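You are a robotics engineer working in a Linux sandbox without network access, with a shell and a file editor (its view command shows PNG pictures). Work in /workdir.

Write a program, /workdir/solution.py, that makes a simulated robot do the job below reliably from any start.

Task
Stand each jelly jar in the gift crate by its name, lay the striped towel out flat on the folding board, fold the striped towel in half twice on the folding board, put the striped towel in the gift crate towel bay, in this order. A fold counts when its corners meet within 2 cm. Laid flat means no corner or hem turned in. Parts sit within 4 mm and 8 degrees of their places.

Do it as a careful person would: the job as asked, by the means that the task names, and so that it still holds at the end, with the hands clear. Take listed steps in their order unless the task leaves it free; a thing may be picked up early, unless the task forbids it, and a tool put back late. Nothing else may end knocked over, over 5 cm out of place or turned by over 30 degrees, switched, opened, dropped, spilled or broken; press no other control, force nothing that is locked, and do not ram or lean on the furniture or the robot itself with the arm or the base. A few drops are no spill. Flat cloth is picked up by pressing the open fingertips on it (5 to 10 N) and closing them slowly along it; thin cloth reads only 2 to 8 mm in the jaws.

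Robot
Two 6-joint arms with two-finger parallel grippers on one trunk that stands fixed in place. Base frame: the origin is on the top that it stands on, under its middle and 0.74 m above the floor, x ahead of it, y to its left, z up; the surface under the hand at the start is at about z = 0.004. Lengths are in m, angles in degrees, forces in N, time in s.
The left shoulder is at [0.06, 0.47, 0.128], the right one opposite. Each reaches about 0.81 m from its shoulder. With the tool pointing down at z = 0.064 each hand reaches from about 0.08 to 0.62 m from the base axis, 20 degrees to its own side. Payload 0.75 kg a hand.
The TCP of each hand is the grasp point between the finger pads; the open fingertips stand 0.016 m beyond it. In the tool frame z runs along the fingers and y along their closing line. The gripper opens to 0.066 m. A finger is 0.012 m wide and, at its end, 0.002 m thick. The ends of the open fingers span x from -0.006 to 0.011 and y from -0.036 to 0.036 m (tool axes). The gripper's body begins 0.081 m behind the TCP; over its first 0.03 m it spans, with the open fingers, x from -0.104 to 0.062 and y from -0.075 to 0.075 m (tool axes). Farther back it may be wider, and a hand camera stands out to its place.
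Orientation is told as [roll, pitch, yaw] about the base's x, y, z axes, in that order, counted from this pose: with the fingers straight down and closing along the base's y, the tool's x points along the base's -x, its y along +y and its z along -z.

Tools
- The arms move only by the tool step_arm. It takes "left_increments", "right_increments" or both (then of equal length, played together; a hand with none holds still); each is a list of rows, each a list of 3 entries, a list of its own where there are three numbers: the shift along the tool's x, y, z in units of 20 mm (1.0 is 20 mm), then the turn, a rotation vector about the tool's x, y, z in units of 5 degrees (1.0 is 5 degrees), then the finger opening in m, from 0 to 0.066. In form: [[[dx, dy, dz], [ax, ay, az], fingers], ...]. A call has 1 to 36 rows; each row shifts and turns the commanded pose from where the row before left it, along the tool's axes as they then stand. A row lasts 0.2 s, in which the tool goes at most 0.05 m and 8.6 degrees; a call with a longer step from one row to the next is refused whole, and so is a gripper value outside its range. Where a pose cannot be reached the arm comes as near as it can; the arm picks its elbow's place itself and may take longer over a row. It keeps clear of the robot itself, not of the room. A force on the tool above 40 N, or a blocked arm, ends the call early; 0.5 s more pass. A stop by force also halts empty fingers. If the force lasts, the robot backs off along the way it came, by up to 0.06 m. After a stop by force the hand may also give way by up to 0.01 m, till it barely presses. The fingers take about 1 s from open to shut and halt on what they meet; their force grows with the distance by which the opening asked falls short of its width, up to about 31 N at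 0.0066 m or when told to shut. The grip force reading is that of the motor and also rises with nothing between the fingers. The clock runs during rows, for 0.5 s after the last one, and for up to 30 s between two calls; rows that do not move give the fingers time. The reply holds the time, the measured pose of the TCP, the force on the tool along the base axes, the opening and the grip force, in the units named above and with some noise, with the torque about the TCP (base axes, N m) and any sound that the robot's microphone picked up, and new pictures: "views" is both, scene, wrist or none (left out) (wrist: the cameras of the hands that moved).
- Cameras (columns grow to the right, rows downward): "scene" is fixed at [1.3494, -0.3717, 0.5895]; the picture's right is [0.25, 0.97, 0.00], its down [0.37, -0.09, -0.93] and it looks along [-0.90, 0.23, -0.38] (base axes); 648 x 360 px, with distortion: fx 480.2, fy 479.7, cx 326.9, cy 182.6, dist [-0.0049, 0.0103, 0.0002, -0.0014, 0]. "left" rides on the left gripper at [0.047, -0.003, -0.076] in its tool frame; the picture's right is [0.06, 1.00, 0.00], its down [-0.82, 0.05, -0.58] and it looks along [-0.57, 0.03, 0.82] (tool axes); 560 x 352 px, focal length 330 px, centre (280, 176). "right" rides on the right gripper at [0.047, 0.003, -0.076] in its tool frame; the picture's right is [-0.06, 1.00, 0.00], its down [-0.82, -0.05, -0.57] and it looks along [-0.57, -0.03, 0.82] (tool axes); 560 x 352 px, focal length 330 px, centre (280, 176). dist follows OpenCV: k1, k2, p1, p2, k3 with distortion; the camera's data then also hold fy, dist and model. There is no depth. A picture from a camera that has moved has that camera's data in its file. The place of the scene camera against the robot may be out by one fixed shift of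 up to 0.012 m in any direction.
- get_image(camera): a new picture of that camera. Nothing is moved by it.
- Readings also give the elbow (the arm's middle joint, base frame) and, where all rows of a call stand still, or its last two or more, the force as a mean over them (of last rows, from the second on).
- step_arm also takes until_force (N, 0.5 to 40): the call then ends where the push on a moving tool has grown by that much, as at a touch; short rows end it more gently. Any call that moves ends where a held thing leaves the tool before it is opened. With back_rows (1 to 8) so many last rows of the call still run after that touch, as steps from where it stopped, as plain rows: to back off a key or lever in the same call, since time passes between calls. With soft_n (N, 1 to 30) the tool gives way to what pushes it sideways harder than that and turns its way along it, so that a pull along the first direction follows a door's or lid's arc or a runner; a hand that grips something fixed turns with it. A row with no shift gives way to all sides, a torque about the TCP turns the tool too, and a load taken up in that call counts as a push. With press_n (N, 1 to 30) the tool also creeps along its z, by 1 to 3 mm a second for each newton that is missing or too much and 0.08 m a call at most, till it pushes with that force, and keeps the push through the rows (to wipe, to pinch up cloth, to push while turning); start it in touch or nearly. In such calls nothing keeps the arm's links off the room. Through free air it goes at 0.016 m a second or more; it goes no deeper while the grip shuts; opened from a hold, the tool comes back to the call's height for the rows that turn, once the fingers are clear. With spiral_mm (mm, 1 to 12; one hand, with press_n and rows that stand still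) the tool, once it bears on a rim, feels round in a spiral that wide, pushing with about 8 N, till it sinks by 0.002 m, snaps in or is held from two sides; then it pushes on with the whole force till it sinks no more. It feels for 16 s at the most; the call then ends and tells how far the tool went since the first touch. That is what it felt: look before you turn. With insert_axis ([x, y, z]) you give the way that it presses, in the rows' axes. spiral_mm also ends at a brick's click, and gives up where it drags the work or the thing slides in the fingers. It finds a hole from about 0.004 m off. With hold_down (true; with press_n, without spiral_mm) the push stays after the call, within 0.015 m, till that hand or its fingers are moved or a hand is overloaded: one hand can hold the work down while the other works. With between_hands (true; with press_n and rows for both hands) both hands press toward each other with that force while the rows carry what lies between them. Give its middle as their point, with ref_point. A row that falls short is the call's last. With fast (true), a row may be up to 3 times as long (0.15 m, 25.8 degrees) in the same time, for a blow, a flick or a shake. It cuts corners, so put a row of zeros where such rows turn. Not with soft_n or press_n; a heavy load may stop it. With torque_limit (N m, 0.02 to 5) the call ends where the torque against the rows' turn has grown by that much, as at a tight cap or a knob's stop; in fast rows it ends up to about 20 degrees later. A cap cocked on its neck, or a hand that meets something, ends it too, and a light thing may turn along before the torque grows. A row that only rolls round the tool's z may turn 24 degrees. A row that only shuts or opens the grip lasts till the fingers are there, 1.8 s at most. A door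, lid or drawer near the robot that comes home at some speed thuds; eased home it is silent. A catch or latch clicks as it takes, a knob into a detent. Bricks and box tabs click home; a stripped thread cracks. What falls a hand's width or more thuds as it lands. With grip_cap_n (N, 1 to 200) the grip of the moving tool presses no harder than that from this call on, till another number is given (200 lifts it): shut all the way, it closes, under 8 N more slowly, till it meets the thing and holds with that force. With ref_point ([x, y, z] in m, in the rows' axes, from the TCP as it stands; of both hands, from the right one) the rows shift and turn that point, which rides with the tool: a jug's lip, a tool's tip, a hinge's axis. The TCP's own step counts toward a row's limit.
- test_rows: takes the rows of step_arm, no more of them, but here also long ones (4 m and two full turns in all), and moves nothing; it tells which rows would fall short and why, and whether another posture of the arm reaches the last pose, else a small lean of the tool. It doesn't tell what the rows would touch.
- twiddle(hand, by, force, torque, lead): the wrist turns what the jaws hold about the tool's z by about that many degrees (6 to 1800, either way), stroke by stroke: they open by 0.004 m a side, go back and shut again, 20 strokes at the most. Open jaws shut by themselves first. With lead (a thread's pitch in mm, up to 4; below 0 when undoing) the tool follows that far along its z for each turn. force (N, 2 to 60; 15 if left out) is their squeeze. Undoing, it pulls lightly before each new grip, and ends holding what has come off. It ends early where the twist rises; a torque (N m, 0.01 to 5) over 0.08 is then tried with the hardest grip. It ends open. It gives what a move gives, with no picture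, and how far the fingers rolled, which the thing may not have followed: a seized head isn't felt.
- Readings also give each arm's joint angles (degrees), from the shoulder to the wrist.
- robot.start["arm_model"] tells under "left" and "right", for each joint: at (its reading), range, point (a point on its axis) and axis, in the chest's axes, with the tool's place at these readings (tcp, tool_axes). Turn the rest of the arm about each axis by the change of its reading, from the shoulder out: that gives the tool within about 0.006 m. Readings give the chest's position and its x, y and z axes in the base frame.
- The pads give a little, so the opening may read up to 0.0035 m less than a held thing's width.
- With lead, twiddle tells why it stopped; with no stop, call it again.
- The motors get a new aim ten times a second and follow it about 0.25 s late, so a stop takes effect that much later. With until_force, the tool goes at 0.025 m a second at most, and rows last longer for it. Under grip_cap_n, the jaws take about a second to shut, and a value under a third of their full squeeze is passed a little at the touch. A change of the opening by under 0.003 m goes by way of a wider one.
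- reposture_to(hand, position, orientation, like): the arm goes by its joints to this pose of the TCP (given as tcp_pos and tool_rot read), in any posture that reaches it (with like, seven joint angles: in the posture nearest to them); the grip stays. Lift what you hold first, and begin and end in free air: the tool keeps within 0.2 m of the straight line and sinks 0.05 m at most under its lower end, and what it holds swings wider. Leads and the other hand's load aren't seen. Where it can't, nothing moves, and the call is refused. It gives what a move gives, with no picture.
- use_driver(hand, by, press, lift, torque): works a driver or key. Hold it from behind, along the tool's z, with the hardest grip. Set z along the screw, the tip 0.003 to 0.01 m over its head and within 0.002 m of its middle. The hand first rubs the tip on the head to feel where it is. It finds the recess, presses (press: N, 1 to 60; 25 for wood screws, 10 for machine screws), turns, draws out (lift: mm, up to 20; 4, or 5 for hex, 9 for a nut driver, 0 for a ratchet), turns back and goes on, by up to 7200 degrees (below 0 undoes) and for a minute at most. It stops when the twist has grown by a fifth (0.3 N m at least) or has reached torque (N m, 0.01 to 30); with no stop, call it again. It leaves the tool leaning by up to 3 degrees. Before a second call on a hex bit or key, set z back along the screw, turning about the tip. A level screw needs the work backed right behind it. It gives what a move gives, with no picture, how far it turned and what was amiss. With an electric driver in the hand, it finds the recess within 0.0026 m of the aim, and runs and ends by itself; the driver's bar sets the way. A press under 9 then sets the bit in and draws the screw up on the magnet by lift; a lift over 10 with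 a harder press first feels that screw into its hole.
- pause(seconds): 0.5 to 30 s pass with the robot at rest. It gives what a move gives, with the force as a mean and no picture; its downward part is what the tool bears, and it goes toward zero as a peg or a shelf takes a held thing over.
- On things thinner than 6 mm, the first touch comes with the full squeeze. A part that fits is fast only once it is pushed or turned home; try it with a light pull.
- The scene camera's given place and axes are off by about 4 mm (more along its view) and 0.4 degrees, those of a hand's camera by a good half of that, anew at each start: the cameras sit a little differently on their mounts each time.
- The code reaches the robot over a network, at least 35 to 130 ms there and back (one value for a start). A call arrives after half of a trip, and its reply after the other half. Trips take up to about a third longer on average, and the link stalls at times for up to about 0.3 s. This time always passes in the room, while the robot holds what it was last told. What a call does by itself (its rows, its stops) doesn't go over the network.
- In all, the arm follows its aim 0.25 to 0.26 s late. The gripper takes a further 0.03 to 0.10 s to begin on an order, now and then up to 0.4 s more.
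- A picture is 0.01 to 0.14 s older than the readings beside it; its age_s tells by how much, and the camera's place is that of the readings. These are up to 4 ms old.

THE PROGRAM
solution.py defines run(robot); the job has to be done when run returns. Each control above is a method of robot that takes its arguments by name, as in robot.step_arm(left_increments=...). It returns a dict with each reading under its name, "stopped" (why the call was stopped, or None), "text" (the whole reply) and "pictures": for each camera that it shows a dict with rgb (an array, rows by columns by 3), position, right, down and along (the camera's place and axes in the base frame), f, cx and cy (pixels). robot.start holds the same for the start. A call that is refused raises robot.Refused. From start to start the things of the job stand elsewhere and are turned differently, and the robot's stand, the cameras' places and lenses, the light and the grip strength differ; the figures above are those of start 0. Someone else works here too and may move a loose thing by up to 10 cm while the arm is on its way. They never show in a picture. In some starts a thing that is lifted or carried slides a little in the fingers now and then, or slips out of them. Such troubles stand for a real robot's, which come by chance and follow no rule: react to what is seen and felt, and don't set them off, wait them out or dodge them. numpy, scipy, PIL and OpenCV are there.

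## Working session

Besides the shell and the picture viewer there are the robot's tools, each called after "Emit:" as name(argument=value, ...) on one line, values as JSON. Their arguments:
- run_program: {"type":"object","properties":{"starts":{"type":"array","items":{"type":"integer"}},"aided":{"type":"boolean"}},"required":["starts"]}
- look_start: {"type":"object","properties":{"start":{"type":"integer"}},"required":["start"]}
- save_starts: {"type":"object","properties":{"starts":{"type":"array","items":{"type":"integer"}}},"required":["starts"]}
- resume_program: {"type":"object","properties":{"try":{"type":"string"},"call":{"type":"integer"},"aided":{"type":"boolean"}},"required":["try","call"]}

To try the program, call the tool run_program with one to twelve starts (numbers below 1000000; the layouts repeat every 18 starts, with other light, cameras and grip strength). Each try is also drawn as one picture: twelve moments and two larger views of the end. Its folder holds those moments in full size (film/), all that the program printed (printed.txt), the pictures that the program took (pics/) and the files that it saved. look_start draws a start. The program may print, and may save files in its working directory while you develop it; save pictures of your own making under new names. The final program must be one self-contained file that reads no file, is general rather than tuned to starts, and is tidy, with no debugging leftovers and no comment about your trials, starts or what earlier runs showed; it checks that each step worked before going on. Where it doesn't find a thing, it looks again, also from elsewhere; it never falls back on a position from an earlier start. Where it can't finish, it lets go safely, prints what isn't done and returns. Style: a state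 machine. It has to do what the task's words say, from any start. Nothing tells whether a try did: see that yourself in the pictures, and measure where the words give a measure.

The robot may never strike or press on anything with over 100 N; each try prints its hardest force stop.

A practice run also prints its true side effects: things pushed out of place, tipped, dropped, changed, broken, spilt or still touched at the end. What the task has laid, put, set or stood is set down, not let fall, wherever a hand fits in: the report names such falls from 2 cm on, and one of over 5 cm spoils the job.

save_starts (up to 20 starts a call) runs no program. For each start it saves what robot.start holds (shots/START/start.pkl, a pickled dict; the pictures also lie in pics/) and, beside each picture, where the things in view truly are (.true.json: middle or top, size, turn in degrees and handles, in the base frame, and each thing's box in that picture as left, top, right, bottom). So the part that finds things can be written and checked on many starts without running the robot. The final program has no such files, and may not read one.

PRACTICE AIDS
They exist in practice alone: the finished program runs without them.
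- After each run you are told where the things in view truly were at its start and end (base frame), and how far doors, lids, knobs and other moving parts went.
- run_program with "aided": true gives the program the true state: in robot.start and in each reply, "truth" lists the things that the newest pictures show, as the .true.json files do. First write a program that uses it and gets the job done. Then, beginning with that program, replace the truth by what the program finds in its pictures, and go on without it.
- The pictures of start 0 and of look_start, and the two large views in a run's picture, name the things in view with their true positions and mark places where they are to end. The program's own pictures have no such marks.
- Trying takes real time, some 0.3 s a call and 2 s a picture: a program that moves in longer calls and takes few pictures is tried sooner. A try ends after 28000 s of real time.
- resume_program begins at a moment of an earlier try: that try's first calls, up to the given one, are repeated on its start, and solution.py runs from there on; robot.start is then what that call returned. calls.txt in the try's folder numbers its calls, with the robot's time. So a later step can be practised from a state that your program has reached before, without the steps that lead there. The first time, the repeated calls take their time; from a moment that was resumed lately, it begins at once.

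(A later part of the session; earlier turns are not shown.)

Emit:
run_program(starts=[0,2,3,5,6,7,8,9,11,12,15,17], aided=true)

```text
start 0: the program ran to its end; ended at 661 s after 439 calls; force stops 0; side effects: none; picture: runs/022_start0/film.png
truly, at the start (base frame, m): cherry jelly jar middle [0.158, 0.366, 0.032], turned 126.0 degrees; peach jelly jar middle [0.076, 0.221, 0.032], turned 45.0 degrees; grape jelly jar middle [0.002, 0.319, 0.032], turned 115.0 degrees; mint jelly jar middle [0.161, 0.205, 0.032], turned 68.0 degrees; striped towel middle [0.313, -0.366, 0.02], its own corners [[0.209, -0.391, 0.017], [0.257, -0.363, 0.001], [0.318, -0.275, 0.009], [0.277, -0.421, 0.001]], 23% lying open; folding board top [0.31, -0.095, 0.004], turned 90.0 degrees; gift crate towel bay top [0.345, 0.242, 0.006], turned 90.0 degrees; gift crate middle [0.345, 0.29, 0.021], turned 90.0 degrees
truly, at the end (base frame, m): cherry jelly jar middle [0.254, 0.398, 0.038], turned 152.0 degrees; peach jelly jar middle [0.317, 0.399, 0.038], turned 92.0 degrees; grape jelly jar middle [0.378, 0.4, 0.038], turned -164.0 degrees; mint jelly jar middle [0.441, 0.401, 0.038], turned 63.0 degrees; striped towel middle [0.361, 0.234, 0.017], its own corners [[0.301, 0.252, 0.007], [0.32, 0.28, 0.013], [0.309, 0.326, 0.016], [0.255, 0.254, 0.007]], 28% lying open; folding board top [0.31, -0.095, 0.004], turned 90.0 degrees; gift crate towel bay top [0.35, 0.239, 0.006], turned 91.0 degrees; gift crate middle [0.349, 0.287, 0.021], turned 91.0 degrees
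survey@0 jars@22 spread@201 fold_lengthwise@515 fold_across@568 stow@613 check@652 take_out@654

start 2: the program ran to its end; ended at 696 s after 435 calls; force stops 0; side effects: none; picture: runs/022_start2/film.png
truly, at the start (base frame, m): cherry jelly jar middle [0.16, 0.224, 0.032], turned 153.0 degrees; peach jelly jar middle [0.153, 0.114, 0.032], turned -76.0 degrees; grape jelly jar middle [0.217, 0.399, 0.032], turned -114.0 degrees; mint jelly jar middle [0.085, 0.084, 0.032], turned 101.0 degrees; striped towel middle [0.349, -0.545, 0.017], its own corners [[0.235, -0.59, 0.01], [0.293, -0.526, 0.001], [0.381, -0.439, 0.001], [0.393, -0.586, 0.041]], 30% lying open; folding board top [0.31, -0.195, 0.004], turned 90.0 degrees; gift crate towel bay top [0.345, 0.142, 0.006], turned 90.0 degrees; gift crate middle [0.345, 0.19, 0.021], turned 90.0 degrees
truly, at the end (base frame, m): cherry jelly jar middle [0.253, 0.303, 0.038], turned -175.0 degrees; peach jelly jar middle [0.315, 0.302, 0.038], turned -40.0 degrees; grape jelly jar middle [0.376, 0.303, 0.038], turned -129.0 degrees; mint jelly jar middle [0.439, 0.303, 0.038], turned 147.0 degrees; striped towel middle [0.387, -0.209, 0.006], its own corners [[0.246, -0.053, 0.007], [0.491, -0.026, 0.012], [0.476, -0.368, 0.001], [0.312, -0.359, 0.005]], 89% lying open; folding board top [0.31, -0.195, 0.004], turned 90.0 degrees; gift crate towel bay top [0.345, 0.142, 0.006], turned 90.0 degrees; gift crate middle [0.345, 0.19, 0.021], turned 90.0 degrees
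survey@0 jars@23 spread@152 fold_lengthwise@293 fold_across@348 stow@385 check@428 take_out@430 spread@461

start 3: the program ran to its end; ended at 726 s after 467 calls; force stops 0; side effects: none; picture: runs/022_start3/film.png
truly, at the start (base frame, m): cherry jelly jar middle [0.149, 0.227, 0.032], turned 176.0 degrees; peach jelly jar middle [0.031, 0.119, 0.032], turned 179.0 degrees; grape jelly jar middle [0.039, 0.273, 0.032], turned 152.0 degrees; mint jelly jar middle [0.108, 0.044, 0.032], turned -102.0 degrees; striped towel middle [0.331, -0.417, 0.018], its own corners [[0.224, -0.436, 0.021], [0.273, -0.385, 0.001], [0.388, -0.351, 0.001], [0.367, -0.468, 0.042]], 26% lying open; folding board top [0.31, -0.145, 0.004], turned 90.0 degrees; gift crate towel bay top [0.345, 0.192, 0.006], turned 90.0 degrees; gift crate middle [0.345, 0.24, 0.021], turned 90.0 degrees
truly, at the end (base frame, m): cherry jelly jar middle [0.251, 0.354, 0.038], turned -155.0 degrees; peach jelly jar middle [0.315, 0.353, 0.038], turned -147.0 degrees; grape jelly jar middle [0.377, 0.354, 0.038], turned -146.0 degrees; mint jelly jar middle [0.438, 0.353, 0.038], turned -55.0 degrees; striped towel middle [0.421, -0.143, 0.009], its own corners [[0.288, -0.306, 0.005], [0.474, -0.295, 0.001], [0.498, -0.009, 0.007], [0.367, 0.023, 0.005]], 69% lying open; folding board top [0.31, -0.145, 0.004], turned 90.0 degrees; gift crate towel bay top [0.345, 0.192, 0.006], turned 90.0 degrees; gift crate middle [0.345, 0.24, 0.021], turned 90.0 degrees
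survey@0 jars@22 spread@140 fold_lengthwise@274 fold_across@325 spread@365

start 5: the program ran to its end; ended at 762 s after 506 calls; force stops 0; side effects: none; picture: runs/022_start5/film.png
truly, at the start (base frame, m): cherry jelly jar middle [0.167, 0.081, 0.032], turned -29.0 degrees; peach jelly jar middle [0.063, -0.129, 0.032], turned -46.0 degrees; grape jelly jar middle [0.127, 0.276, 0.032], turned 72.0 degrees; mint jelly jar middle [0.085, 0.074, 0.032], turned 36.0 degrees; striped towel middle [0.307, -0.465, 0.023], its own corners [[0.215, -0.511, 0.003], [0.257, -0.456, 0.003], [0.384, -0.395, 0.007], [0.27, -0.48, 0.046]], 21% lying open; folding board top [0.31, -0.195, 0.004], turned 90.0 degrees; gift crate towel bay top [0.345, 0.142, 0.006], turned 90.0 degrees; gift crate middle [0.345, 0.19, 0.021], turned 90.0 degrees
truly, at the end (base frame, m): cherry jelly jar middle [0.254, 0.302, 0.038], turned 6.0 degrees; peach jelly jar middle [0.315, 0.302, 0.038], turned 20.0 degrees; grape jelly jar middle [0.379, 0.302, 0.038], turned 102.0 degrees; mint jelly jar middle [0.441, 0.303, 0.038], turned 80.0 degrees; striped towel middle [0.378, 0.13, 0.015], its own corners [[0.312, 0.05, 0.007], [0.288, 0.076, 0.007], [0.297, 0.081, 0.007], [0.3, 0.096, 0.007]], 26% lying open; folding board top [0.31, -0.195, 0.004], turned 90.0 degrees; gift crate towel bay top [0.347, 0.141, 0.006], turned 90.0 degrees; gift crate middle [0.347, 0.189, 0.021], turned 90.0 degrees
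survey@0 jars@23 spread@189 fold_lengthwise@618 fold_across@667 stow@705 check@751 take_out@756

start 6: the program ran to its end; ended at 653 s after 435 calls; force stops 2, the hardest at 49 N; side effects: none; picture: runs/022_start6/film.png
truly, at the start (base frame, m): cherry jelly jar middle [0.002, 0.207, 0.032], turned 1.0 degrees; peach jelly jar middle [0.006, -0.094, 0.032], turned -90.0 degrees; grape jelly jar middle [0.071, 0.326, 0.032], turned -125.0 degrees; mint jelly jar middle [-0.002, 0.106, 0.032], turned 110.0 degrees; striped towel middle [0.358, -0.448, 0.02], its own corners [[0.266, -0.511, 0.003], [0.271, -0.437, 0.011], [0.416, -0.343, 0.005], [0.338, -0.448, 0.035]], 22% lying open; folding board top [0.26, -0.195, 0.004], turned 90.0 degrees; gift crate towel bay top [0.295, 0.142, 0.006], turned 90.0 degrees; gift crate middle [0.295, 0.19, 0.021], turned 90.0 degrees
truly, at the end (base frame, m): cherry jelly jar middle [0.204, 0.304, 0.038], turned 64.0 degrees; peach jelly jar middle [0.265, 0.303, 0.038], turned 68.0 degrees; grape jelly jar middle [0.327, 0.304, 0.038], turned -57.0 degrees; mint jelly jar middle [0.39, 0.305, 0.038], turned 173.0 degrees; striped towel middle [0.352, -0.175, 0.011], its own corners [[0.363, -0.148, 0.017], [0.447, -0.368, 0.003], [0.195, -0.129, 0.008], [0.321, 0.011, 0.028]], 51% lying open; folding board top [0.26, -0.195, 0.004], turned 90.0 degrees; gift crate towel bay top [0.295, 0.142, 0.006], turned 90.0 degrees; gift crate middle [0.295, 0.19, 0.021], turned 90.0 degrees
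survey@0 jars@23 spread@191 fold_lengthwise@375 fold_across@420 spread@464

start 7: the program ran to its end; ended at 749 s after 472 calls; force stops 0; side effects: none; picture: runs/022_start7/film.png
truly, at the start (base frame, m): cherry jelly jar middle [0.06, 0.251, 0.032], turned 95.0 degrees; peach jelly jar middle [0.053, 0.175, 0.032], turned -159.0 degrees; grape jelly jar middle [0.224, 0.447, 0.032], turned 153.0 degrees; mint jelly jar middle [0.103, 0.047, 0.032], turned 24.0 degrees; striped towel middle [0.4, -0.412, 0.02], its own corners [[0.287, -0.41, 0.011], [0.337, -0.403, 0.001], [0.423, -0.338, 0.009], [0.361, -0.43, 0.012]], 22% lying open; folding board top [0.31, -0.145, 0.004], turned 90.0 degrees; gift crate towel bay top [0.345, 0.192, 0.006], turned 90.0 degrees; gift crate middle [0.345, 0.24, 0.021], turned 90.0 degrees
truly, at the end (base frame, m): cherry jelly jar middle [0.252, 0.354, 0.038], turned 146.0 degrees; peach jelly jar middle [0.314, 0.353, 0.038], turned -107.0 degrees; grape jelly jar middle [0.376, 0.355, 0.038], turned 122.0 degrees; mint jelly jar middle [0.439, 0.354, 0.038], turned 19.0 degrees; striped towel middle [0.232, -0.194, 0.015], its own corners [[0.352, -0.073, 0.009], [0.232, -0.031, 0.032], [0.261, -0.328, 0.009], [0.161, -0.347, 0.005]], 40% lying open; folding board top [0.31, -0.145, 0.004], turned 90.0 degrees; gift crate towel bay top [0.345, 0.192, 0.006], turned 90.0 degrees; gift crate middle [0.345, 0.24, 0.021], turned 90.0 degrees
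survey@0 jars@22 spread@145 fold_lengthwise@468 fold_across@518 spread@554

start 8: the program ran to its end; ended at 594 s after 387 calls; force stops 0; side effects: none; picture: runs/022_start8/film.png
truly, at the start (base frame, m): cherry jelly jar middle [0.014, 0.234, 0.032], turned -66.0 degrees; peach jelly jar middle [0.077, 0.089, 0.032], turned -103.0 degrees; grape jelly jar middle [0.157, 0.259, 0.032], turned 92.0 degrees; mint jelly jar middle [-0.001, 0.126, 0.032], turned -129.0 degrees; striped towel middle [0.361, -0.423, 0.02], its own corners [[0.265, -0.479, 0.013], [0.282, -0.412, 0.006], [0.388, -0.308, 0.005], [0.32, -0.461, 0.047]], 22% lying open; folding board top [0.31, -0.145, 0.004], turned 90.0 degrees; gift crate towel bay top [0.345, 0.192, 0.006], turned 90.0 degrees; gift crate middle [0.345, 0.24, 0.021], turned 90.0 degrees
truly, at the end (base frame, m): cherry jelly jar middle [0.253, 0.351, 0.038], turned -8.0 degrees; peach jelly jar middle [0.317, 0.352, 0.038], turned -54.0 degrees; grape jelly jar middle [0.378, 0.352, 0.038], turned 120.0 degrees; mint jelly jar middle [0.439, 0.352, 0.038], turned -107.0 degrees; striped towel middle [0.377, 0.198, 0.014], its own corners [[0.308, 0.268, 0.009], [0.311, 0.267, 0.019], [0.303, 0.275, 0.007], [0.294, 0.249, 0.009]], 24% lying open; folding board top [0.31, -0.145, 0.004], turned 90.0 degrees; gift crate towel bay top [0.347, 0.191, 0.006], turned 90.0 degrees; gift crate middle [0.347, 0.239, 0.021], turned 90.0 degrees
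survey@0 jars@23 spread@154 fold_lengthwise@461 fold_across@509 stow@547 check@579

start 9: the program ran to its end; ended at 670 s after 412 calls; force stops 1, the hardest at 40 N; side effects: none; picture: runs/022_start9/film.png
truly, at the start (base frame, m): cherry jelly jar middle [0.047, 0.101, 0.032], turned -165.0 degrees; peach jelly jar middle [0.095, -0.012, 0.032], turned 97.0 degrees; grape jelly jar middle [0.023, 0.236, 0.032], turned -84.0 degrees; mint jelly jar middle [0.135, 0.153, 0.032], turned -49.0 degrees; striped towel middle [0.383, -0.441, 0.019], its own corners [[0.288, -0.491, 0.005], [0.297, -0.42, 0.009], [0.428, -0.351, 0.001], [0.362, -0.478, 0.027]], 23% lying open; folding board top [0.31, -0.145, 0.004], turned 90.0 degrees; gift crate towel bay top [0.345, 0.192, 0.006], turned 90.0 degrees; gift crate middle [0.345, 0.24, 0.021], turned 90.0 degrees
truly, at the end (base frame, m): cherry jelly jar middle [0.253, 0.355, 0.038], turned -124.0 degrees; peach jelly jar middle [0.314, 0.354, 0.038], turned 123.0 degrees; grape jelly jar middle [0.377, 0.356, 0.038], turned -27.0 degrees; mint jelly jar middle [0.438, 0.354, 0.038], turned -13.0 degrees; striped towel middle [0.36, -0.105, 0.014], its own corners [[0.324, -0.136, 0.013], [0.253, -0.055, 0.006], [0.381, 0.067, 0.001], [0.302, -0.096, 0.01]], 33% lying open; folding board top [0.31, -0.145, 0.004], turned 90.0 degrees; gift crate middle [0.345, 0.24, 0.021], turned 90.0 degrees
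survey@0 jars@24 spread@150 fold_lengthwise@478 fold_across@531 spread@571

start 11: the program ran to its end; ended at 728 s after 476 calls; force stops 2, the hardest at 46 N; side effects: none; picture: runs/022_start11/film.png
truly, at the start (base frame, m): cherry jelly jar middle [0.015, 0.235, 0.032], turned 152.0 degrees; peach jelly jar middle [0.153, 0.11, 0.032], turned -51.0 degrees; grape jelly jar middle [0.081, 0.314, 0.032], turned 58.0 degrees; mint jelly jar middle [0.139, 0.228, 0.032], turned 98.0 degrees; striped towel middle [0.398, -0.468, 0.018], its own corners [[0.317, -0.56, 0.001], [0.326, -0.5, 0.001], [0.388, -0.358, 0.004], [0.419, -0.487, 0.025]], 28% lying open; folding board top [0.31, -0.145, 0.004], turned 90.0 degrees; gift crate towel bay top [0.345, 0.192, 0.006], turned 90.0 degrees; gift crate middle [0.345, 0.24, 0.021], turned 90.0 degrees
truly, at the end (base frame, m): cherry jelly jar middle [0.254, 0.353, 0.038], turned -146.0 degrees; peach jelly jar middle [0.315, 0.355, 0.038], turned -14.0 degrees; grape jelly jar middle [0.377, 0.355, 0.038], turned 111.0 degrees; mint jelly jar middle [0.439, 0.353, 0.038], turned 130.0 degrees; striped towel middle [0.387, -0.14, 0.008], its own corners [[0.483, -0.295, 0.006], [0.274, -0.309, 0.006], [0.328, -0.026, 0.005], [0.467, 0.011, 0.024]], 84% lying open; folding board top [0.31, -0.145, 0.004], turned 90.0 degrees; gift crate middle [0.345, 0.24, 0.021], turned 90.0 degrees
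survey@0 jars@22 spread@130 fold_lengthwise@261 fold_across@309 spread@353

start 12: the program ran to its end; ended at 778 s after 512 calls; force stops 0; side effects: none; picture: runs/022_start12/film.png
truly, at the start (base frame, m): cherry jelly jar middle [-0.005, 0.258, 0.032], turned 72.0 degrees; peach jelly jar middle [0.08, 0.143, 0.032], turned -74.0 degrees; grape jelly jar middle [0.248, 0.533, 0.032], turned -174.0 degrees; mint jelly jar middle [0.142, 0.256, 0.032], turned 111.0 degrees; striped towel middle [0.352, -0.379, 0.019], its own corners [[0.297, -0.479, 0.011], [0.288, -0.414, 0.001], [0.342, -0.29, 0.001], [0.341, -0.42, 0.012]], 24% lying open; folding board top [0.31, -0.045, 0.004], turned 90.0 degrees; gift crate towel bay top [0.345, 0.292, 0.006], turned 90.0 degrees; gift crate middle [0.345, 0.34, 0.021], turned 90.0 degrees
truly, at the end (base frame, m): cherry jelly jar middle [0.253, 0.452, 0.038], turned 143.0 degrees; peach jelly jar middle [0.317, 0.453, 0.038], turned -28.0 degrees; grape jelly jar middle [0.378, 0.454, 0.038], turned 124.0 degrees; mint jelly jar middle [0.44, 0.454, 0.038], turned 141.0 degrees; striped towel middle [0.368, 0.293, 0.018], its own corners [[0.36, 0.329, 0.007], [0.334, 0.318, 0.011], [0.306, 0.352, 0.01], [0.324, 0.354, 0.007]], 23% lying open; folding board top [0.31, -0.045, 0.004], turned 90.0 degrees; gift crate middle [0.347, 0.339, 0.021], turned 90.0 degrees
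survey@0 jars@22 spread@177 fold_lengthwise@641 fold_across@686 stow@725 check@764

start 15: the program ran to its end; ended at 713 s after 447 calls; force stops 1, the hardest at 40 N; side effects: none; picture: runs/022_start15/film.png
truly, at the start (base frame, m): cherry jelly jar middle [0.073, 0.222, 0.032], turned -98.0 degrees; peach jelly jar middle [0.086, -0.037, 0.032], turned -89.0 degrees; grape jelly jar middle [0.119, 0.332, 0.032], turned 108.0 degrees; mint jelly jar middle [0.154, 0.205, 0.032], turned 141.0 degrees; striped towel middle [0.34, -0.46, 0.02], its own corners [[0.25, -0.527, 0.021], [0.27, -0.45, 0.001], [0.37, -0.381, 0.001], [0.334, -0.473, 0.034]], 24% lying open; folding board top [0.31, -0.145, 0.004], turned 90.0 degrees; gift crate towel bay top [0.345, 0.192, 0.006], turned 90.0 degrees; gift crate middle [0.345, 0.24, 0.021], turned 90.0 degrees
truly, at the end (base frame, m): cherry jelly jar middle [0.252, 0.355, 0.038], turned -56.0 degrees; peach jelly jar middle [0.316, 0.354, 0.038], turned -53.0 degrees; grape jelly jar middle [0.378, 0.355, 0.038], turned 143.0 degrees; mint jelly jar middle [0.44, 0.355, 0.038], turned 171.0 degrees; striped towel middle [0.228, -0.163, 0.008], its own corners [[0.329, -0.353, 0.011], [0.098, -0.3, 0.001], [0.119, 0.006, 0.003], [0.358, 0.0, 0.013]], 83% lying open; folding board top [0.31, -0.145, 0.004], turned 90.0 degrees; gift crate towel bay top [0.345, 0.192, 0.006], turned 90.0 degrees; gift crate middle [0.345, 0.24, 0.021], turned 90.0 degrees
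survey@0 jars@22 spread@139 fold_lengthwise@419 fold_across@471 spread@509

start 17: the program ran to its end; ended at 657 s after 429 calls; force stops 1, the hardest at 40 N; side effects: none; picture: runs/022_start17/film.png
truly, at the start (base frame, m): cherry jelly jar middle [0.081, 0.219, 0.032], turned 71.0 degrees; peach jelly jar middle [0.098, 0.082, 0.032], turned 0.0 degrees; grape jelly jar middle [0.153, 0.246, 0.032], turned 1.0 degrees; mint jelly jar middle [0.161, 0.162, 0.032], turned 84.0 degrees; striped towel middle [0.325, -0.464, 0.018], its own corners [[0.236, -0.493, 0.004], [0.265, -0.468, 0.001], [0.371, -0.397, 0.006], [0.338, -0.509, 0.033]], 27% lying open; folding board top [0.31, -0.195, 0.004], turned 90.0 degrees; gift crate towel bay top [0.345, 0.142, 0.006], turned 90.0 degrees; gift crate middle [0.345, 0.19, 0.021], turned 90.0 degrees
truly, at the end (base frame, m): cherry jelly jar middle [0.251, 0.307, 0.038], turned 117.0 degrees; peach jelly jar middle [0.315, 0.307, 0.038], turned 45.0 degrees; grape jelly jar middle [0.376, 0.307, 0.038], turned -11.0 degrees; mint jelly jar middle [0.44, 0.307, 0.038], turned 77.0 degrees; striped towel middle [0.309, -0.176, 0.006], its own corners [[0.185, 0.008, 0.005], [0.435, -0.017, 0.005], [0.433, -0.355, 0.009], [0.181, -0.344, 0.014]], 99% lying open; folding board top [0.31, -0.195, 0.004], turned 90.0 degrees; gift crate towel bay top [0.345, 0.143, 0.006], turned 90.0 degrees; gift crate middle [0.345, 0.191, 0.021], turned 90.0 degrees
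survey@0 jars@24 spread@216
```

```bash
cd /workdir; for s in 0 2 3 5 6 7 8 9 11 12 15 17; do echo "== $s $(grep VARIANT runs/022_start$s/dbg.txt) $(grep 'real time' runs/022_start$s/dbg.txt)"; grep -B1 'STATE fold_length' runs/022_start$s/dbg.txt | grep OPEN | sed 's/.*dent/dent/' | cut -c1-150;  grep '^WIDTHS\|^UP \|^RESULT' runs/022_start$s/dbg.txt | sed -E "s/ c0 \[[^]]*\]//; s/Frame.*//; s/array//g; s/\[0.127 0.[0-9]+\]//; s/'//g; s/, /,/g" | cut -c1-210; done
```

```text
== 0 VARIANT 1 0.028 4 real time 1912
dent 0.003 -1.0 True 0-1 [251, 4, 0] 3-2 [254, -2, -3] 0-3 [-6, 356, 0] 1-2 [-3, 350, -3] spread 436 open 1.00 top 12 c0 [0.424, 0.092, 0.005]
WIDTHS [0.002,0.002] 0-1 [192,19,0] 3-2 [197,17,-4] 0-3 [-21,353,0] 1-2 [-16,351,-4] spread 410 open 0.79 top 36
UP 0-1 [-14,19,23] 3-2 [6,21,-27] 0-3 [-13,346,28] 1-2 [7,348,-22] spread 367 open 0.14 top 159
RESULT  0-1 [23,21,6] 3-2 [-19,18,-4] 0-3 [24,354,6] 1-2 [-18,351,-4] spread 372 open 0.52 top 22 (| size,([0.1421,0.3672]),gaps,([0.015,0.02 ,0.016,0.025]),dent 0.018,
WIDTHS 0.0027 0-1 [26,22,6] 3-2 [-14,8,-4] 0-3 [23,320,6] 1-2 [-17,306,-4] spread 328 open 0.44 top 51
UP 0-1 [28,12,-26] 3-2 [25,3,-13] 0-3 [6,32,5] 1-2 [3,23,18] spread 47 open 0.10 top 215
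RESULT  0-1 [30,7,0] 3-2 [25,-5,-2] 0-3 [-2,41,0] 1-2 [-7,29,-2] spread 47 open 0.27 top 36 (| size,([0.133 ,0.1939]),gaps,([0.014,0.011,0.011,0.014]),dent 0.010,
WIDTHS 0.0034 0-1 [34,-2,-8] 3-2 [57,-32,-12] 0-3 [1,28,-13] 1-2 [24,-2,-17] spread 66 open 0.23 top 52
UP 0-1 [-23,-15,-23] 3-2 [-3,-53,-44] 0-3 [22,-10,0] 1-2 [42,-48,-21] spread 79 open 0.10 top 197
RESULT  0-1 [-19,-28,-6] 3-2 [-54,-72,-9] 0-3 [46,-2,0] 1-2 [11,-46,-3] spread 90 open 0.28 top 39 (| size,([0.1661,0.1942]),gaps,([0.048,0.116,0.045,0.028]),dent 0.033,
== 2 VARIANT 1 0.052 None real time 2145
dent 0.005 -1.0 True 0-1 [-255, -2, -10] 3-2 [-253, -1, 4] 0-3 [-14, 351, -7] 1-2 [-12, 352, 7] spread 440 open 0.99 top 15 c0 [0.168, -0.015, 0.005]
WIDTHS [0.002,0.002] 0-1 [-218,2,-10] 3-2 [-200,10,5] 0-3 [-24,342,-7] 1-2 [-6,350,8] spread 417 open 0.83 top 33
UP 0-1 [-24,11,-2] 3-2 [-17,4,-2] 0-3 [-29,348,0] 1-2 [-22,341,0] spread 355 open 0.12 top 160
RESULT  0-1 [-30,19,0] 3-2 [-31,6,0] 0-3 [-33,354,0] 1-2 [-34,341,0] spread 366 open 0.52 top 33 (| size,([0.1345,0.3596]),gaps,([0.013,0.01 ,0.004,0.004]),dent 0.014,
WIDTHS 0.0027 0-1 [-32,17,2] 3-2 [-34,12,0] 0-3 [-42,302,2] 1-2 [-44,297,0] spread 323 open 0.43 top 54
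UP 0-1 [-42,19,-9] 3-2 [-24,-13,14] 0-3 [-6,30,-10] 1-2 [12,-2,13] spread 47 open 0.10 top 214
RESULT  0-1 [-40,-5,-4] 3-2 [-29,7,1] 0-3 [2,7,-2] 1-2 [13,19,3] spread 44 open 0.27 top 43 (| size,([0.1356,0.1924]),gaps,([0.015,0.007,0.008,0.001]),dent 0.015,
WIDTHS 0.0031 0-1 [-29,-15,-3] 3-2 [-26,17,-5] 0-3 [12,-15,3] 1-2 [15,17,1] spread 41 open 0.23 top 52
UP 0-1 [27,13,-28] 3-2 [1,4,19] 0-3 [29,14,-31] 1-2 [3,5,16] spread 45 open 0.13 top 169
RESULT  0-1 [-15,13,-10] 3-2 [16,4,5] 0-3 [-3,26,3] 1-2 [28,17,18] spread 37 open 0.23 top 52 (| size,([0.1522,0.1618]),gaps,([0.036,0.02 ,0.017,0.017]),dent 0.018,
== 3 VARIANT -1 0.052 4 real time 2275
dent 0.004 1.0 True 0-1 [-250, 1, -13] 3-2 [-255, -4, 1] 0-3 [-1, 356, -1] 1-2 [-6, 351, 13] spread 435 open 1.00 top 18 c0 [0.182, 0.047, 0.005]
WIDTHS [0.002,0.002] 0-1 [-219,2,-12] 3-2 [-220,1,1] 0-3 [4,354,-1] 1-2 [3,353,12] spread 417 open 0.89 top 33
UP 0-1 [-16,3,3] 3-2 [-17,5,-3] 0-3 [5,349,3] 1-2 [4,351,-3] spread 354 open 0.13 top 157
RESULT  0-1 [-4,3,-11] 3-2 [-18,17,-2] 0-3 [11,340,0] 1-2 [-3,354,9] spread 357 open 0.51 top 16 (| size,([0.1288,0.3549]),gaps,([0.002,0.005,0.004,0.002]),dent 0.005,
WIDTHS 0.0024 0-1 [-4,4,-12] 3-2 [-18,17,-2] 0-3 [5,306,0] 1-2 [-9,319,10] spread 323 open 0.45 top 46
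UP 0-1 [-23,-25,-16] 3-2 [-11,39,7] 0-3 [-32,17,-21] 1-2 [-20,81,2] spread 83 open 0.11 top 217
RESULT  0-1 [-19,-36,0] 3-2 [-22,10,0] 0-3 [-34,-25,0] 1-2 [-37,21,0] spread 58 open 0.29 top 34 (| size,([0.1557,0.1867]),gaps,([0.025,0.019,0.004,0.034]),dent 0.026,
== 5 VARIANT -1 0.028 None real time 2227
dent 0.005 1.0 True 0-1 [252, 5, 3] 3-2 [249, -1, -6] 0-3 [-3, -348, 4] 1-2 [-6, -354, -5] spread 435 open 1.00 top 15 c0 [0.434, -0.351, 0.009]
WIDTHS [0.003,0.0023] 0-1 [196,-4,2] 3-2 [185,-5,-7] 0-3 [-7,-352,3] 1-2 [-18,-353,-6] spread 403 open 0.79 top 59
UP 0-1 [9,-2,26] 3-2 [41,-1,17] 0-3 [-35,-349,3] 1-2 [-3,-348,-6] spread 351 open 0.14 top 160
RESULT  0-1 [-19,-1,4] 3-2 [-17,3,9] 0-3 [-11,-352,-5] 1-2 [-9,-348,0] spread 352 open 0.51 top 23 (| size,([0.1263,0.3543]),gaps,([0.005,0.005,0.004,0.003]),dent 0.005,
WIDTHS 0.003 0-1 [1,19,4] 3-2 [-17,4,7] 0-3 [20,-275,-3] 1-2 [2,-290,0] spread 295 open 0.43 top 51
UP 0-1 [0,-8,26] 3-2 [-14,6,-5] 0-3 [19,-17,29] 1-2 [5,-3,-2] spread 39 open 0.10 top 219
RESULT  0-1 [16,-5,0] 3-2 [-7,-6,-2] 0-3 [37,-13,0] 1-2 [14,-14,-2] spread 39 open 0.26 top 43 (| size,([0.1488,0.1789]),gaps,([0.025,0.014,0.016,0.029]),dent 0.028,
WIDTHS 0.0034 0-1 [12,12,0] 3-2 [-15,-8,0] 0-3 [35,25,0] 1-2 [8,5,0] spread 43 open 0.22 top 47
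UP 0-1 [-3,-18,21] 3-2 [3,13,-6] 0-3 [-8,-33,26] 1-2 [-2,-2,-1] spread 43 open 0.08 top 195
RESULT  0-1 [24,-26,0] 3-2 [3,15,0] 0-3 [12,-46,0] 1-2 [-9,-5,0] spread 48 open 0.26 top 43 (| size,([0.1565,0.1776]),gaps,([0.026,0.019,0.004,0.153]),dent 0.026,
== 6 VARIANT 1 0.052 4 real time 1850
dent 0.010 -1.0 True 0-1 [-255, 8, -1] 3-2 [-246, 15, 10] 0-3 [-12, 346, -8] 1-2 [-3, 353, 3] spread 444 open 1.00 top 15 c0 [0.129, -0.003, 0.007]
WIDTHS [0.0022,0.0022] 0-1 [-218,4,-2] 3-2 [-187,14,10] 0-3 [-29,343,-8] 1-2 [2,353,4] spread 417 open 0.82 top 37
UP 0-1 [-17,4,0] 3-2 [-22,19,14] 0-3 [-8,337,-21] 1-2 [-13,352,-7] spread 357 open 0.12 top 155
RESULT  0-1 [-6,3,5] 3-2 [-2,14,8] 0-3 [-41,342,-7] 1-2 [-37,353,-4] spread 359 open 0.50 top 20 (| size,([0.1321,0.3516]),gaps,([0.013,0.001,0.003,0.007]),dent 0.010,
WIDTHS 0.0022 0-1 [-13,-10,5] 3-2 [-2,21,7] 0-3 [-50,313,-6] 1-2 [-39,344,-4] spread 346 open 0.47 top 32
UP 0-1 [-41,-44,23] 3-2 [-31,15,25] 0-3 [-25,19,-5] 1-2 [-15,78,-3] spread 79 open 0.13 top 203
RESULT  0-1 [-32,-27,0] 3-2 [-88,44,1] 0-3 [-20,17,-3] 1-2 [-76,88,-2] spread 124 open 0.29 top 47 (| size,([0.1541,0.2193]),gaps,([0.059,0.064,0.029,0.006]),dent 0.049,
== 7 VARIANT -1 0.052 None real time 2165
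dent 0.007 -1.0 True 0-1 [245, -2, -1] 3-2 [255, 4, 2] 0-3 [6, -354, -2] 1-2 [16, -348, 1] spread 437 open 0.99 top 16 c0 [0.432, -0.312, 0.005]
WIDTHS [0.0021,0.0026] 0-1 [189,-5,-2] 3-2 [216,-4,2] 0-3 [-10,-350,-2] 1-2 [17,-349,2] spread 410 open 0.82 top 32
UP 0-1 [5,-9,10] 3-2 [12,-9,-4] 0-3 [8,-349,21] 1-2 [15,-349,7] spread 359 open 0.10 top 152
RESULT  0-1 [-14,-11,-11] 3-2 [7,-9,-1] 0-3 [-21,-350,-4] 1-2 [0,-348,6] spread 359 open 0.52 top 21 (| size,([0.1374,0.3591]),gaps,([0.016,0.013,0.012,0.001]),dent 0.015,
WIDTHS 0.0099 0-1 [-13,-7,-11] 3-2 [7,-16,-2] 0-3 [-13,-300,-3] 1-2 [7,-309,6] spread 316 open 0.46 top 32
UP 0-1 [26,2,10] 3-2 [42,-91,39] 0-3 [-11,-9,-22] 1-2 [5,-102,7] spread 108 open 0.11 top 205
RESULT  0-1 [71,39,0] 3-2 [60,-41,0] 0-3 [-11,-39,0] 1-2 [-22,-119,0] spread 121 open 0.23 top 58 (| size,([0.1649,0.1942]),gaps,([0.001,0.07 ,0.023,0.069]),dent 0.057,
== 8 VARIANT 1 0.028 None real time 1815
dent 0.007 -1.0 True 0-1 [249, -1, -6] 3-2 [254, 4, -5] 0-3 [11, -355, 2] 1-2 [16, -350, 3] spread 440 open 0.99 top 13 c0 [0.43, -0.311, 0.007]
WIDTHS [0.0018,0.0022] 0-1 [213,1,-3] 3-2 [220,-1,-6] 0-3 [9,-349,4] 1-2 [16,-351,1] spread 418 open 0.85 top 34
UP 0-1 [18,-6,-2] 3-2 [19,-3,-1] 0-3 [26,-350,-1] 1-2 [27,-347,0] spread 356 open 0.11 top 156
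RESULT  0-1 [2,-2,-12] 3-2 [16,-3,-4] 0-3 [4,-352,0] 1-2 [18,-353,8] spread 356 open 0.51 top 21 (| size,([0.1316,0.3539]),gaps,([0.004,0.004,0.004,0.009]),dent 0.009,
WIDTHS 0.004 0-1 [2,-2,-11] 3-2 [16,-2,-4] 0-3 [5,-317,-1] 1-2 [19,-317,6] spread 320 open 0.46 top 42
UP 0-1 [-5,22,-2] 3-2 [25,2,-1] 0-3 [-8,-17,-2] 1-2 [22,-37,-1] spread 43 open 0.07 top 206
RESULT  0-1 [9,-2,-13] 3-2 [36,-12,-2] 0-3 [-16,-1,0] 1-2 [11,-11,11] spread 38 open 0.27 top 33 (| size,([0.1319,0.1852]),gaps,([0.006,0.012,0.007,0.001]),dent 0.008,
WIDTHS 0.0057 0-1 [4,-13,-8] 3-2 [34,-16,0] 0-3 [-25,14,1] 1-2 [5,11,9] spread 41 open 0.22 top 47
UP 0-1 [12,0,-8] 3-2 [8,-17,5] 0-3 [-12,15,20] 1-2 [-16,-2,33] spread 40 open 0.08 top 186
RESULT  0-1 [-3,1,-10] 3-2 [-9,-26,2] 0-3 [14,19,0] 1-2 [8,-8,12] spread 28 open 0.24 top 49 (| size,([0.1302,0.1741]),gaps,([0.009,0.122,0.009,0.003]),dent 0.017,
== 9 VARIANT -1 0.028 4 real time 2023
dent 0.005 -1.0 True 0-1 [255, -1, 2] 3-2 [254, 3, 1] 0-3 [9, -357, 2] 1-2 [8, -353, 1] spread 441 open 1.00 top 11 c0 [0.432, -0.315, 0.008]
WIDTHS [0.002,0.0022] 0-1 [215,-2,4] 3-2 [219,2,0] 0-3 [6,-354,5] 1-2 [10,-350,1] spread 418 open 0.86 top 33
UP 0-1 [8,-9,3] 3-2 [0,-5,2] 0-3 [-1,-354,-1] 1-2 [-9,-350,-2] spread 359 open 0.12 top 155
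RESULT  0-1 [0,-4,7] 3-2 [1,-7,0] 0-3 [17,-353,4] 1-2 [18,-356,-3] spread 360 open 0.52 top 15 (| size,([0.1306,0.3587]),gaps,([0.002,0.002,0.004,0.004]),dent 0.004,
WIDTHS 0.002 0-1 [1,6,8] 3-2 [6,-20,-2] 0-3 [17,-317,6] 1-2 [22,-343,-4] spread 344 open 0.47 top 41
UP 0-1 [33,-11,17] 3-2 [44,-67,13] 0-3 [7,-19,-2] 1-2 [18,-75,-6] spread 101 open 0.11 top 203
RESULT  0-1 [99,40,2] 3-2 [45,-37,0] 0-3 [17,-5,2] 1-2 [-37,-82,0] spread 107 open 0.26 top 60 (| size,([0.168 ,0.1989]),gaps,([0.007,0.047,0.014,0.048]),dent 0.040,
== 11 VARIANT -1 0.052 None real time 2096
dent 0.009 -1.0 True 0-1 [-256, -2, 0] 3-2 [-251, 4, -4] 0-3 [-14, 349, 0] 1-2 [-9, 355, -4] spread 441 open 0.99 top 14 c0 [0.166, 0.039, 0.005]
WIDTHS [0.0017,0.002] 0-1 [-212,8,0] 3-2 [-201,6,-8] 0-3 [-8,352,0] 1-2 [3,350,-8] spread 415 open 0.83 top 44
UP 0-1 [-9,10,1] 3-2 [-11,12,-4] 0-3 [-32,344,-5] 1-2 [-34,346,-10] spread 359 open 0.09 top 154
RESULT  0-1 [-6,9,2] 3-2 [0,9,-5] 0-3 [-18,350,-3] 1-2 [-12,350,-10] spread 360 open 0.52 top 17 (| size,([0.1266,0.3567]),gaps,([0.004,0.004,0.003,0.002]),dent 0.003,
WIDTHS 0.002 0-1 [-8,20,4] 3-2 [0,-2,-4] 0-3 [-19,338,-2] 1-2 [-11,316,-10] spread 339 open 0.47 top 32
UP 0-1 [-65,59,-17] 3-2 [-53,1,-20] 0-3 [-33,84,1] 1-2 [-21,26,-2] spread 122 open 0.12 top 204
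RESULT  0-1 [-56,37,0] 3-2 [-84,-49,-7] 0-3 [-3,87,0] 1-2 [-31,1,-7] spread 97 open 0.31 top 48 (| size,([0.1929,0.2053]),gaps,([0.048,0.048,0.02 ,0.096]),dent 0.052,
== 12 VARIANT 1 0.028 4 real time 2188
dent 0.007 1.0 True 0-1 [-256, 12, 1] 3-2 [-252, 3, 0] 0-3 [1, 358, 1] 1-2 [5, 349, 0] spread 440 open 0.99 top 12 c0 [0.18, 0.15, 0.006]
WIDTHS [0.0018,0.0022] 0-1 [-217,13,2] 3-2 [-216,6,0] 0-3 [10,358,2] 1-2 [11,351,0] spread 418 open 0.86 top 30
UP 0-1 [2,15,-1] 3-2 [0,1,-2] 0-3 [12,355,-5] 1-2 [10,341,-6] spread 356 open 0.12 top 153
RESULT  0-1 [-20,18,4] 3-2 [-9,2,-2] 0-3 [8,355,6] 1-2 [19,339,0] spread 357 open 0.51 top 22 (| size,([0.131 ,0.3557]),gaps,([0.004,0.002,0.002,0.005]),dent 0.005,
WIDTHS 0.0022 0-1 [-22,13,3] 3-2 [-7,13,-4] 0-3 [23,288,9] 1-2 [38,288,2] spread 301 open 0.43 top 50
UP 0-1 [-27,4,-5] 3-2 [-1,-6,13] 0-3 [-10,43,4] 1-2 [16,33,22] spread 44 open 0.10 top 215
RESULT  0-1 [-44,17,2] 3-2 [-4,5,0] 0-3 [-17,38,-1] 1-2 [23,26,-3] spread 48 open 0.25 top 39 (| size,([0.1413,0.1847]),gaps,([0.021,0.005,0.046,0.018]),dent 0.023,
WIDTHS 0.0061 0-1 [-45,25,2] 3-2 [-6,11,0] 0-3 [-16,35,2] 1-2 [23,21,0] spread 52 open 0.22 top 56
UP 0-1 [19,27,-14] 3-2 [6,12,19] 0-3 [41,0,-7] 1-2 [28,-15,26] spread 50 open 0.09 top 202
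RESULT  0-1 [26,11,-4] 3-2 [18,2,-3] 0-3 [36,-25,0] 1-2 [28,-34,1] spread 59 open 0.23 top 43 (| size,([0.1384,0.1781]),gaps,([0.027,0.085,0.052,0.022]),dent 0.022,
== 15 VARIANT -1 0.052 4 real time 2170
dent 0.007 1.0 True 0-1 [250, 4, 0] 3-2 [254, -3, 4] 0-3 [-5, -346, -4] 1-2 [-1, -353, 0] spread 433 open 0.98 top 14 c0 [0.432, -0.298, 0.005]
WIDTHS [0.0022,0.0094] 0-1 [197,-11,0] 3-2 [220,-9,4] 0-3 [-30,-352,-4] 1-2 [-7,-350,0] spread 410 open 0.84 top 32
UP 0-1 [1,-9,19] 3-2 [16,-4,1] 0-3 [-21,-348,23] 1-2 [-6,-343,5] spread 353 open 0.11 top 158
RESULT  0-1 [-23,-4,2] 3-2 [5,-9,7] 0-3 [-32,-346,0] 1-2 [-4,-351,5] spread 356 open 0.51 top 21 (| size,([0.1469,0.3613]),gaps,([0.016,0.016,0.021,0.008]),dent 0.020,
WIDTHS 0.0022 0-1 [-24,-4,1] 3-2 [3,-12,8] 0-3 [-9,-302,-2] 1-2 [18,-310,5] spread 314 open 0.44 top 36
UP 0-1 [24,16,24] 3-2 [42,-13,28] 0-3 [8,-44,-4] 1-2 [26,-73,0] spread 80 open 0.12 top 210
RESULT  0-1 [28,37,0] 3-2 [57,4,0] 0-3 [-11,-33,0] 1-2 [18,-66,0] spread 80 open 0.24 top 58 (| size,([0.1583,0.2053]),gaps,([0.048,0.042,0.021,0.079]),dent 0.043,
== 17 VARIANT -1 0.028 None real time 1623
```

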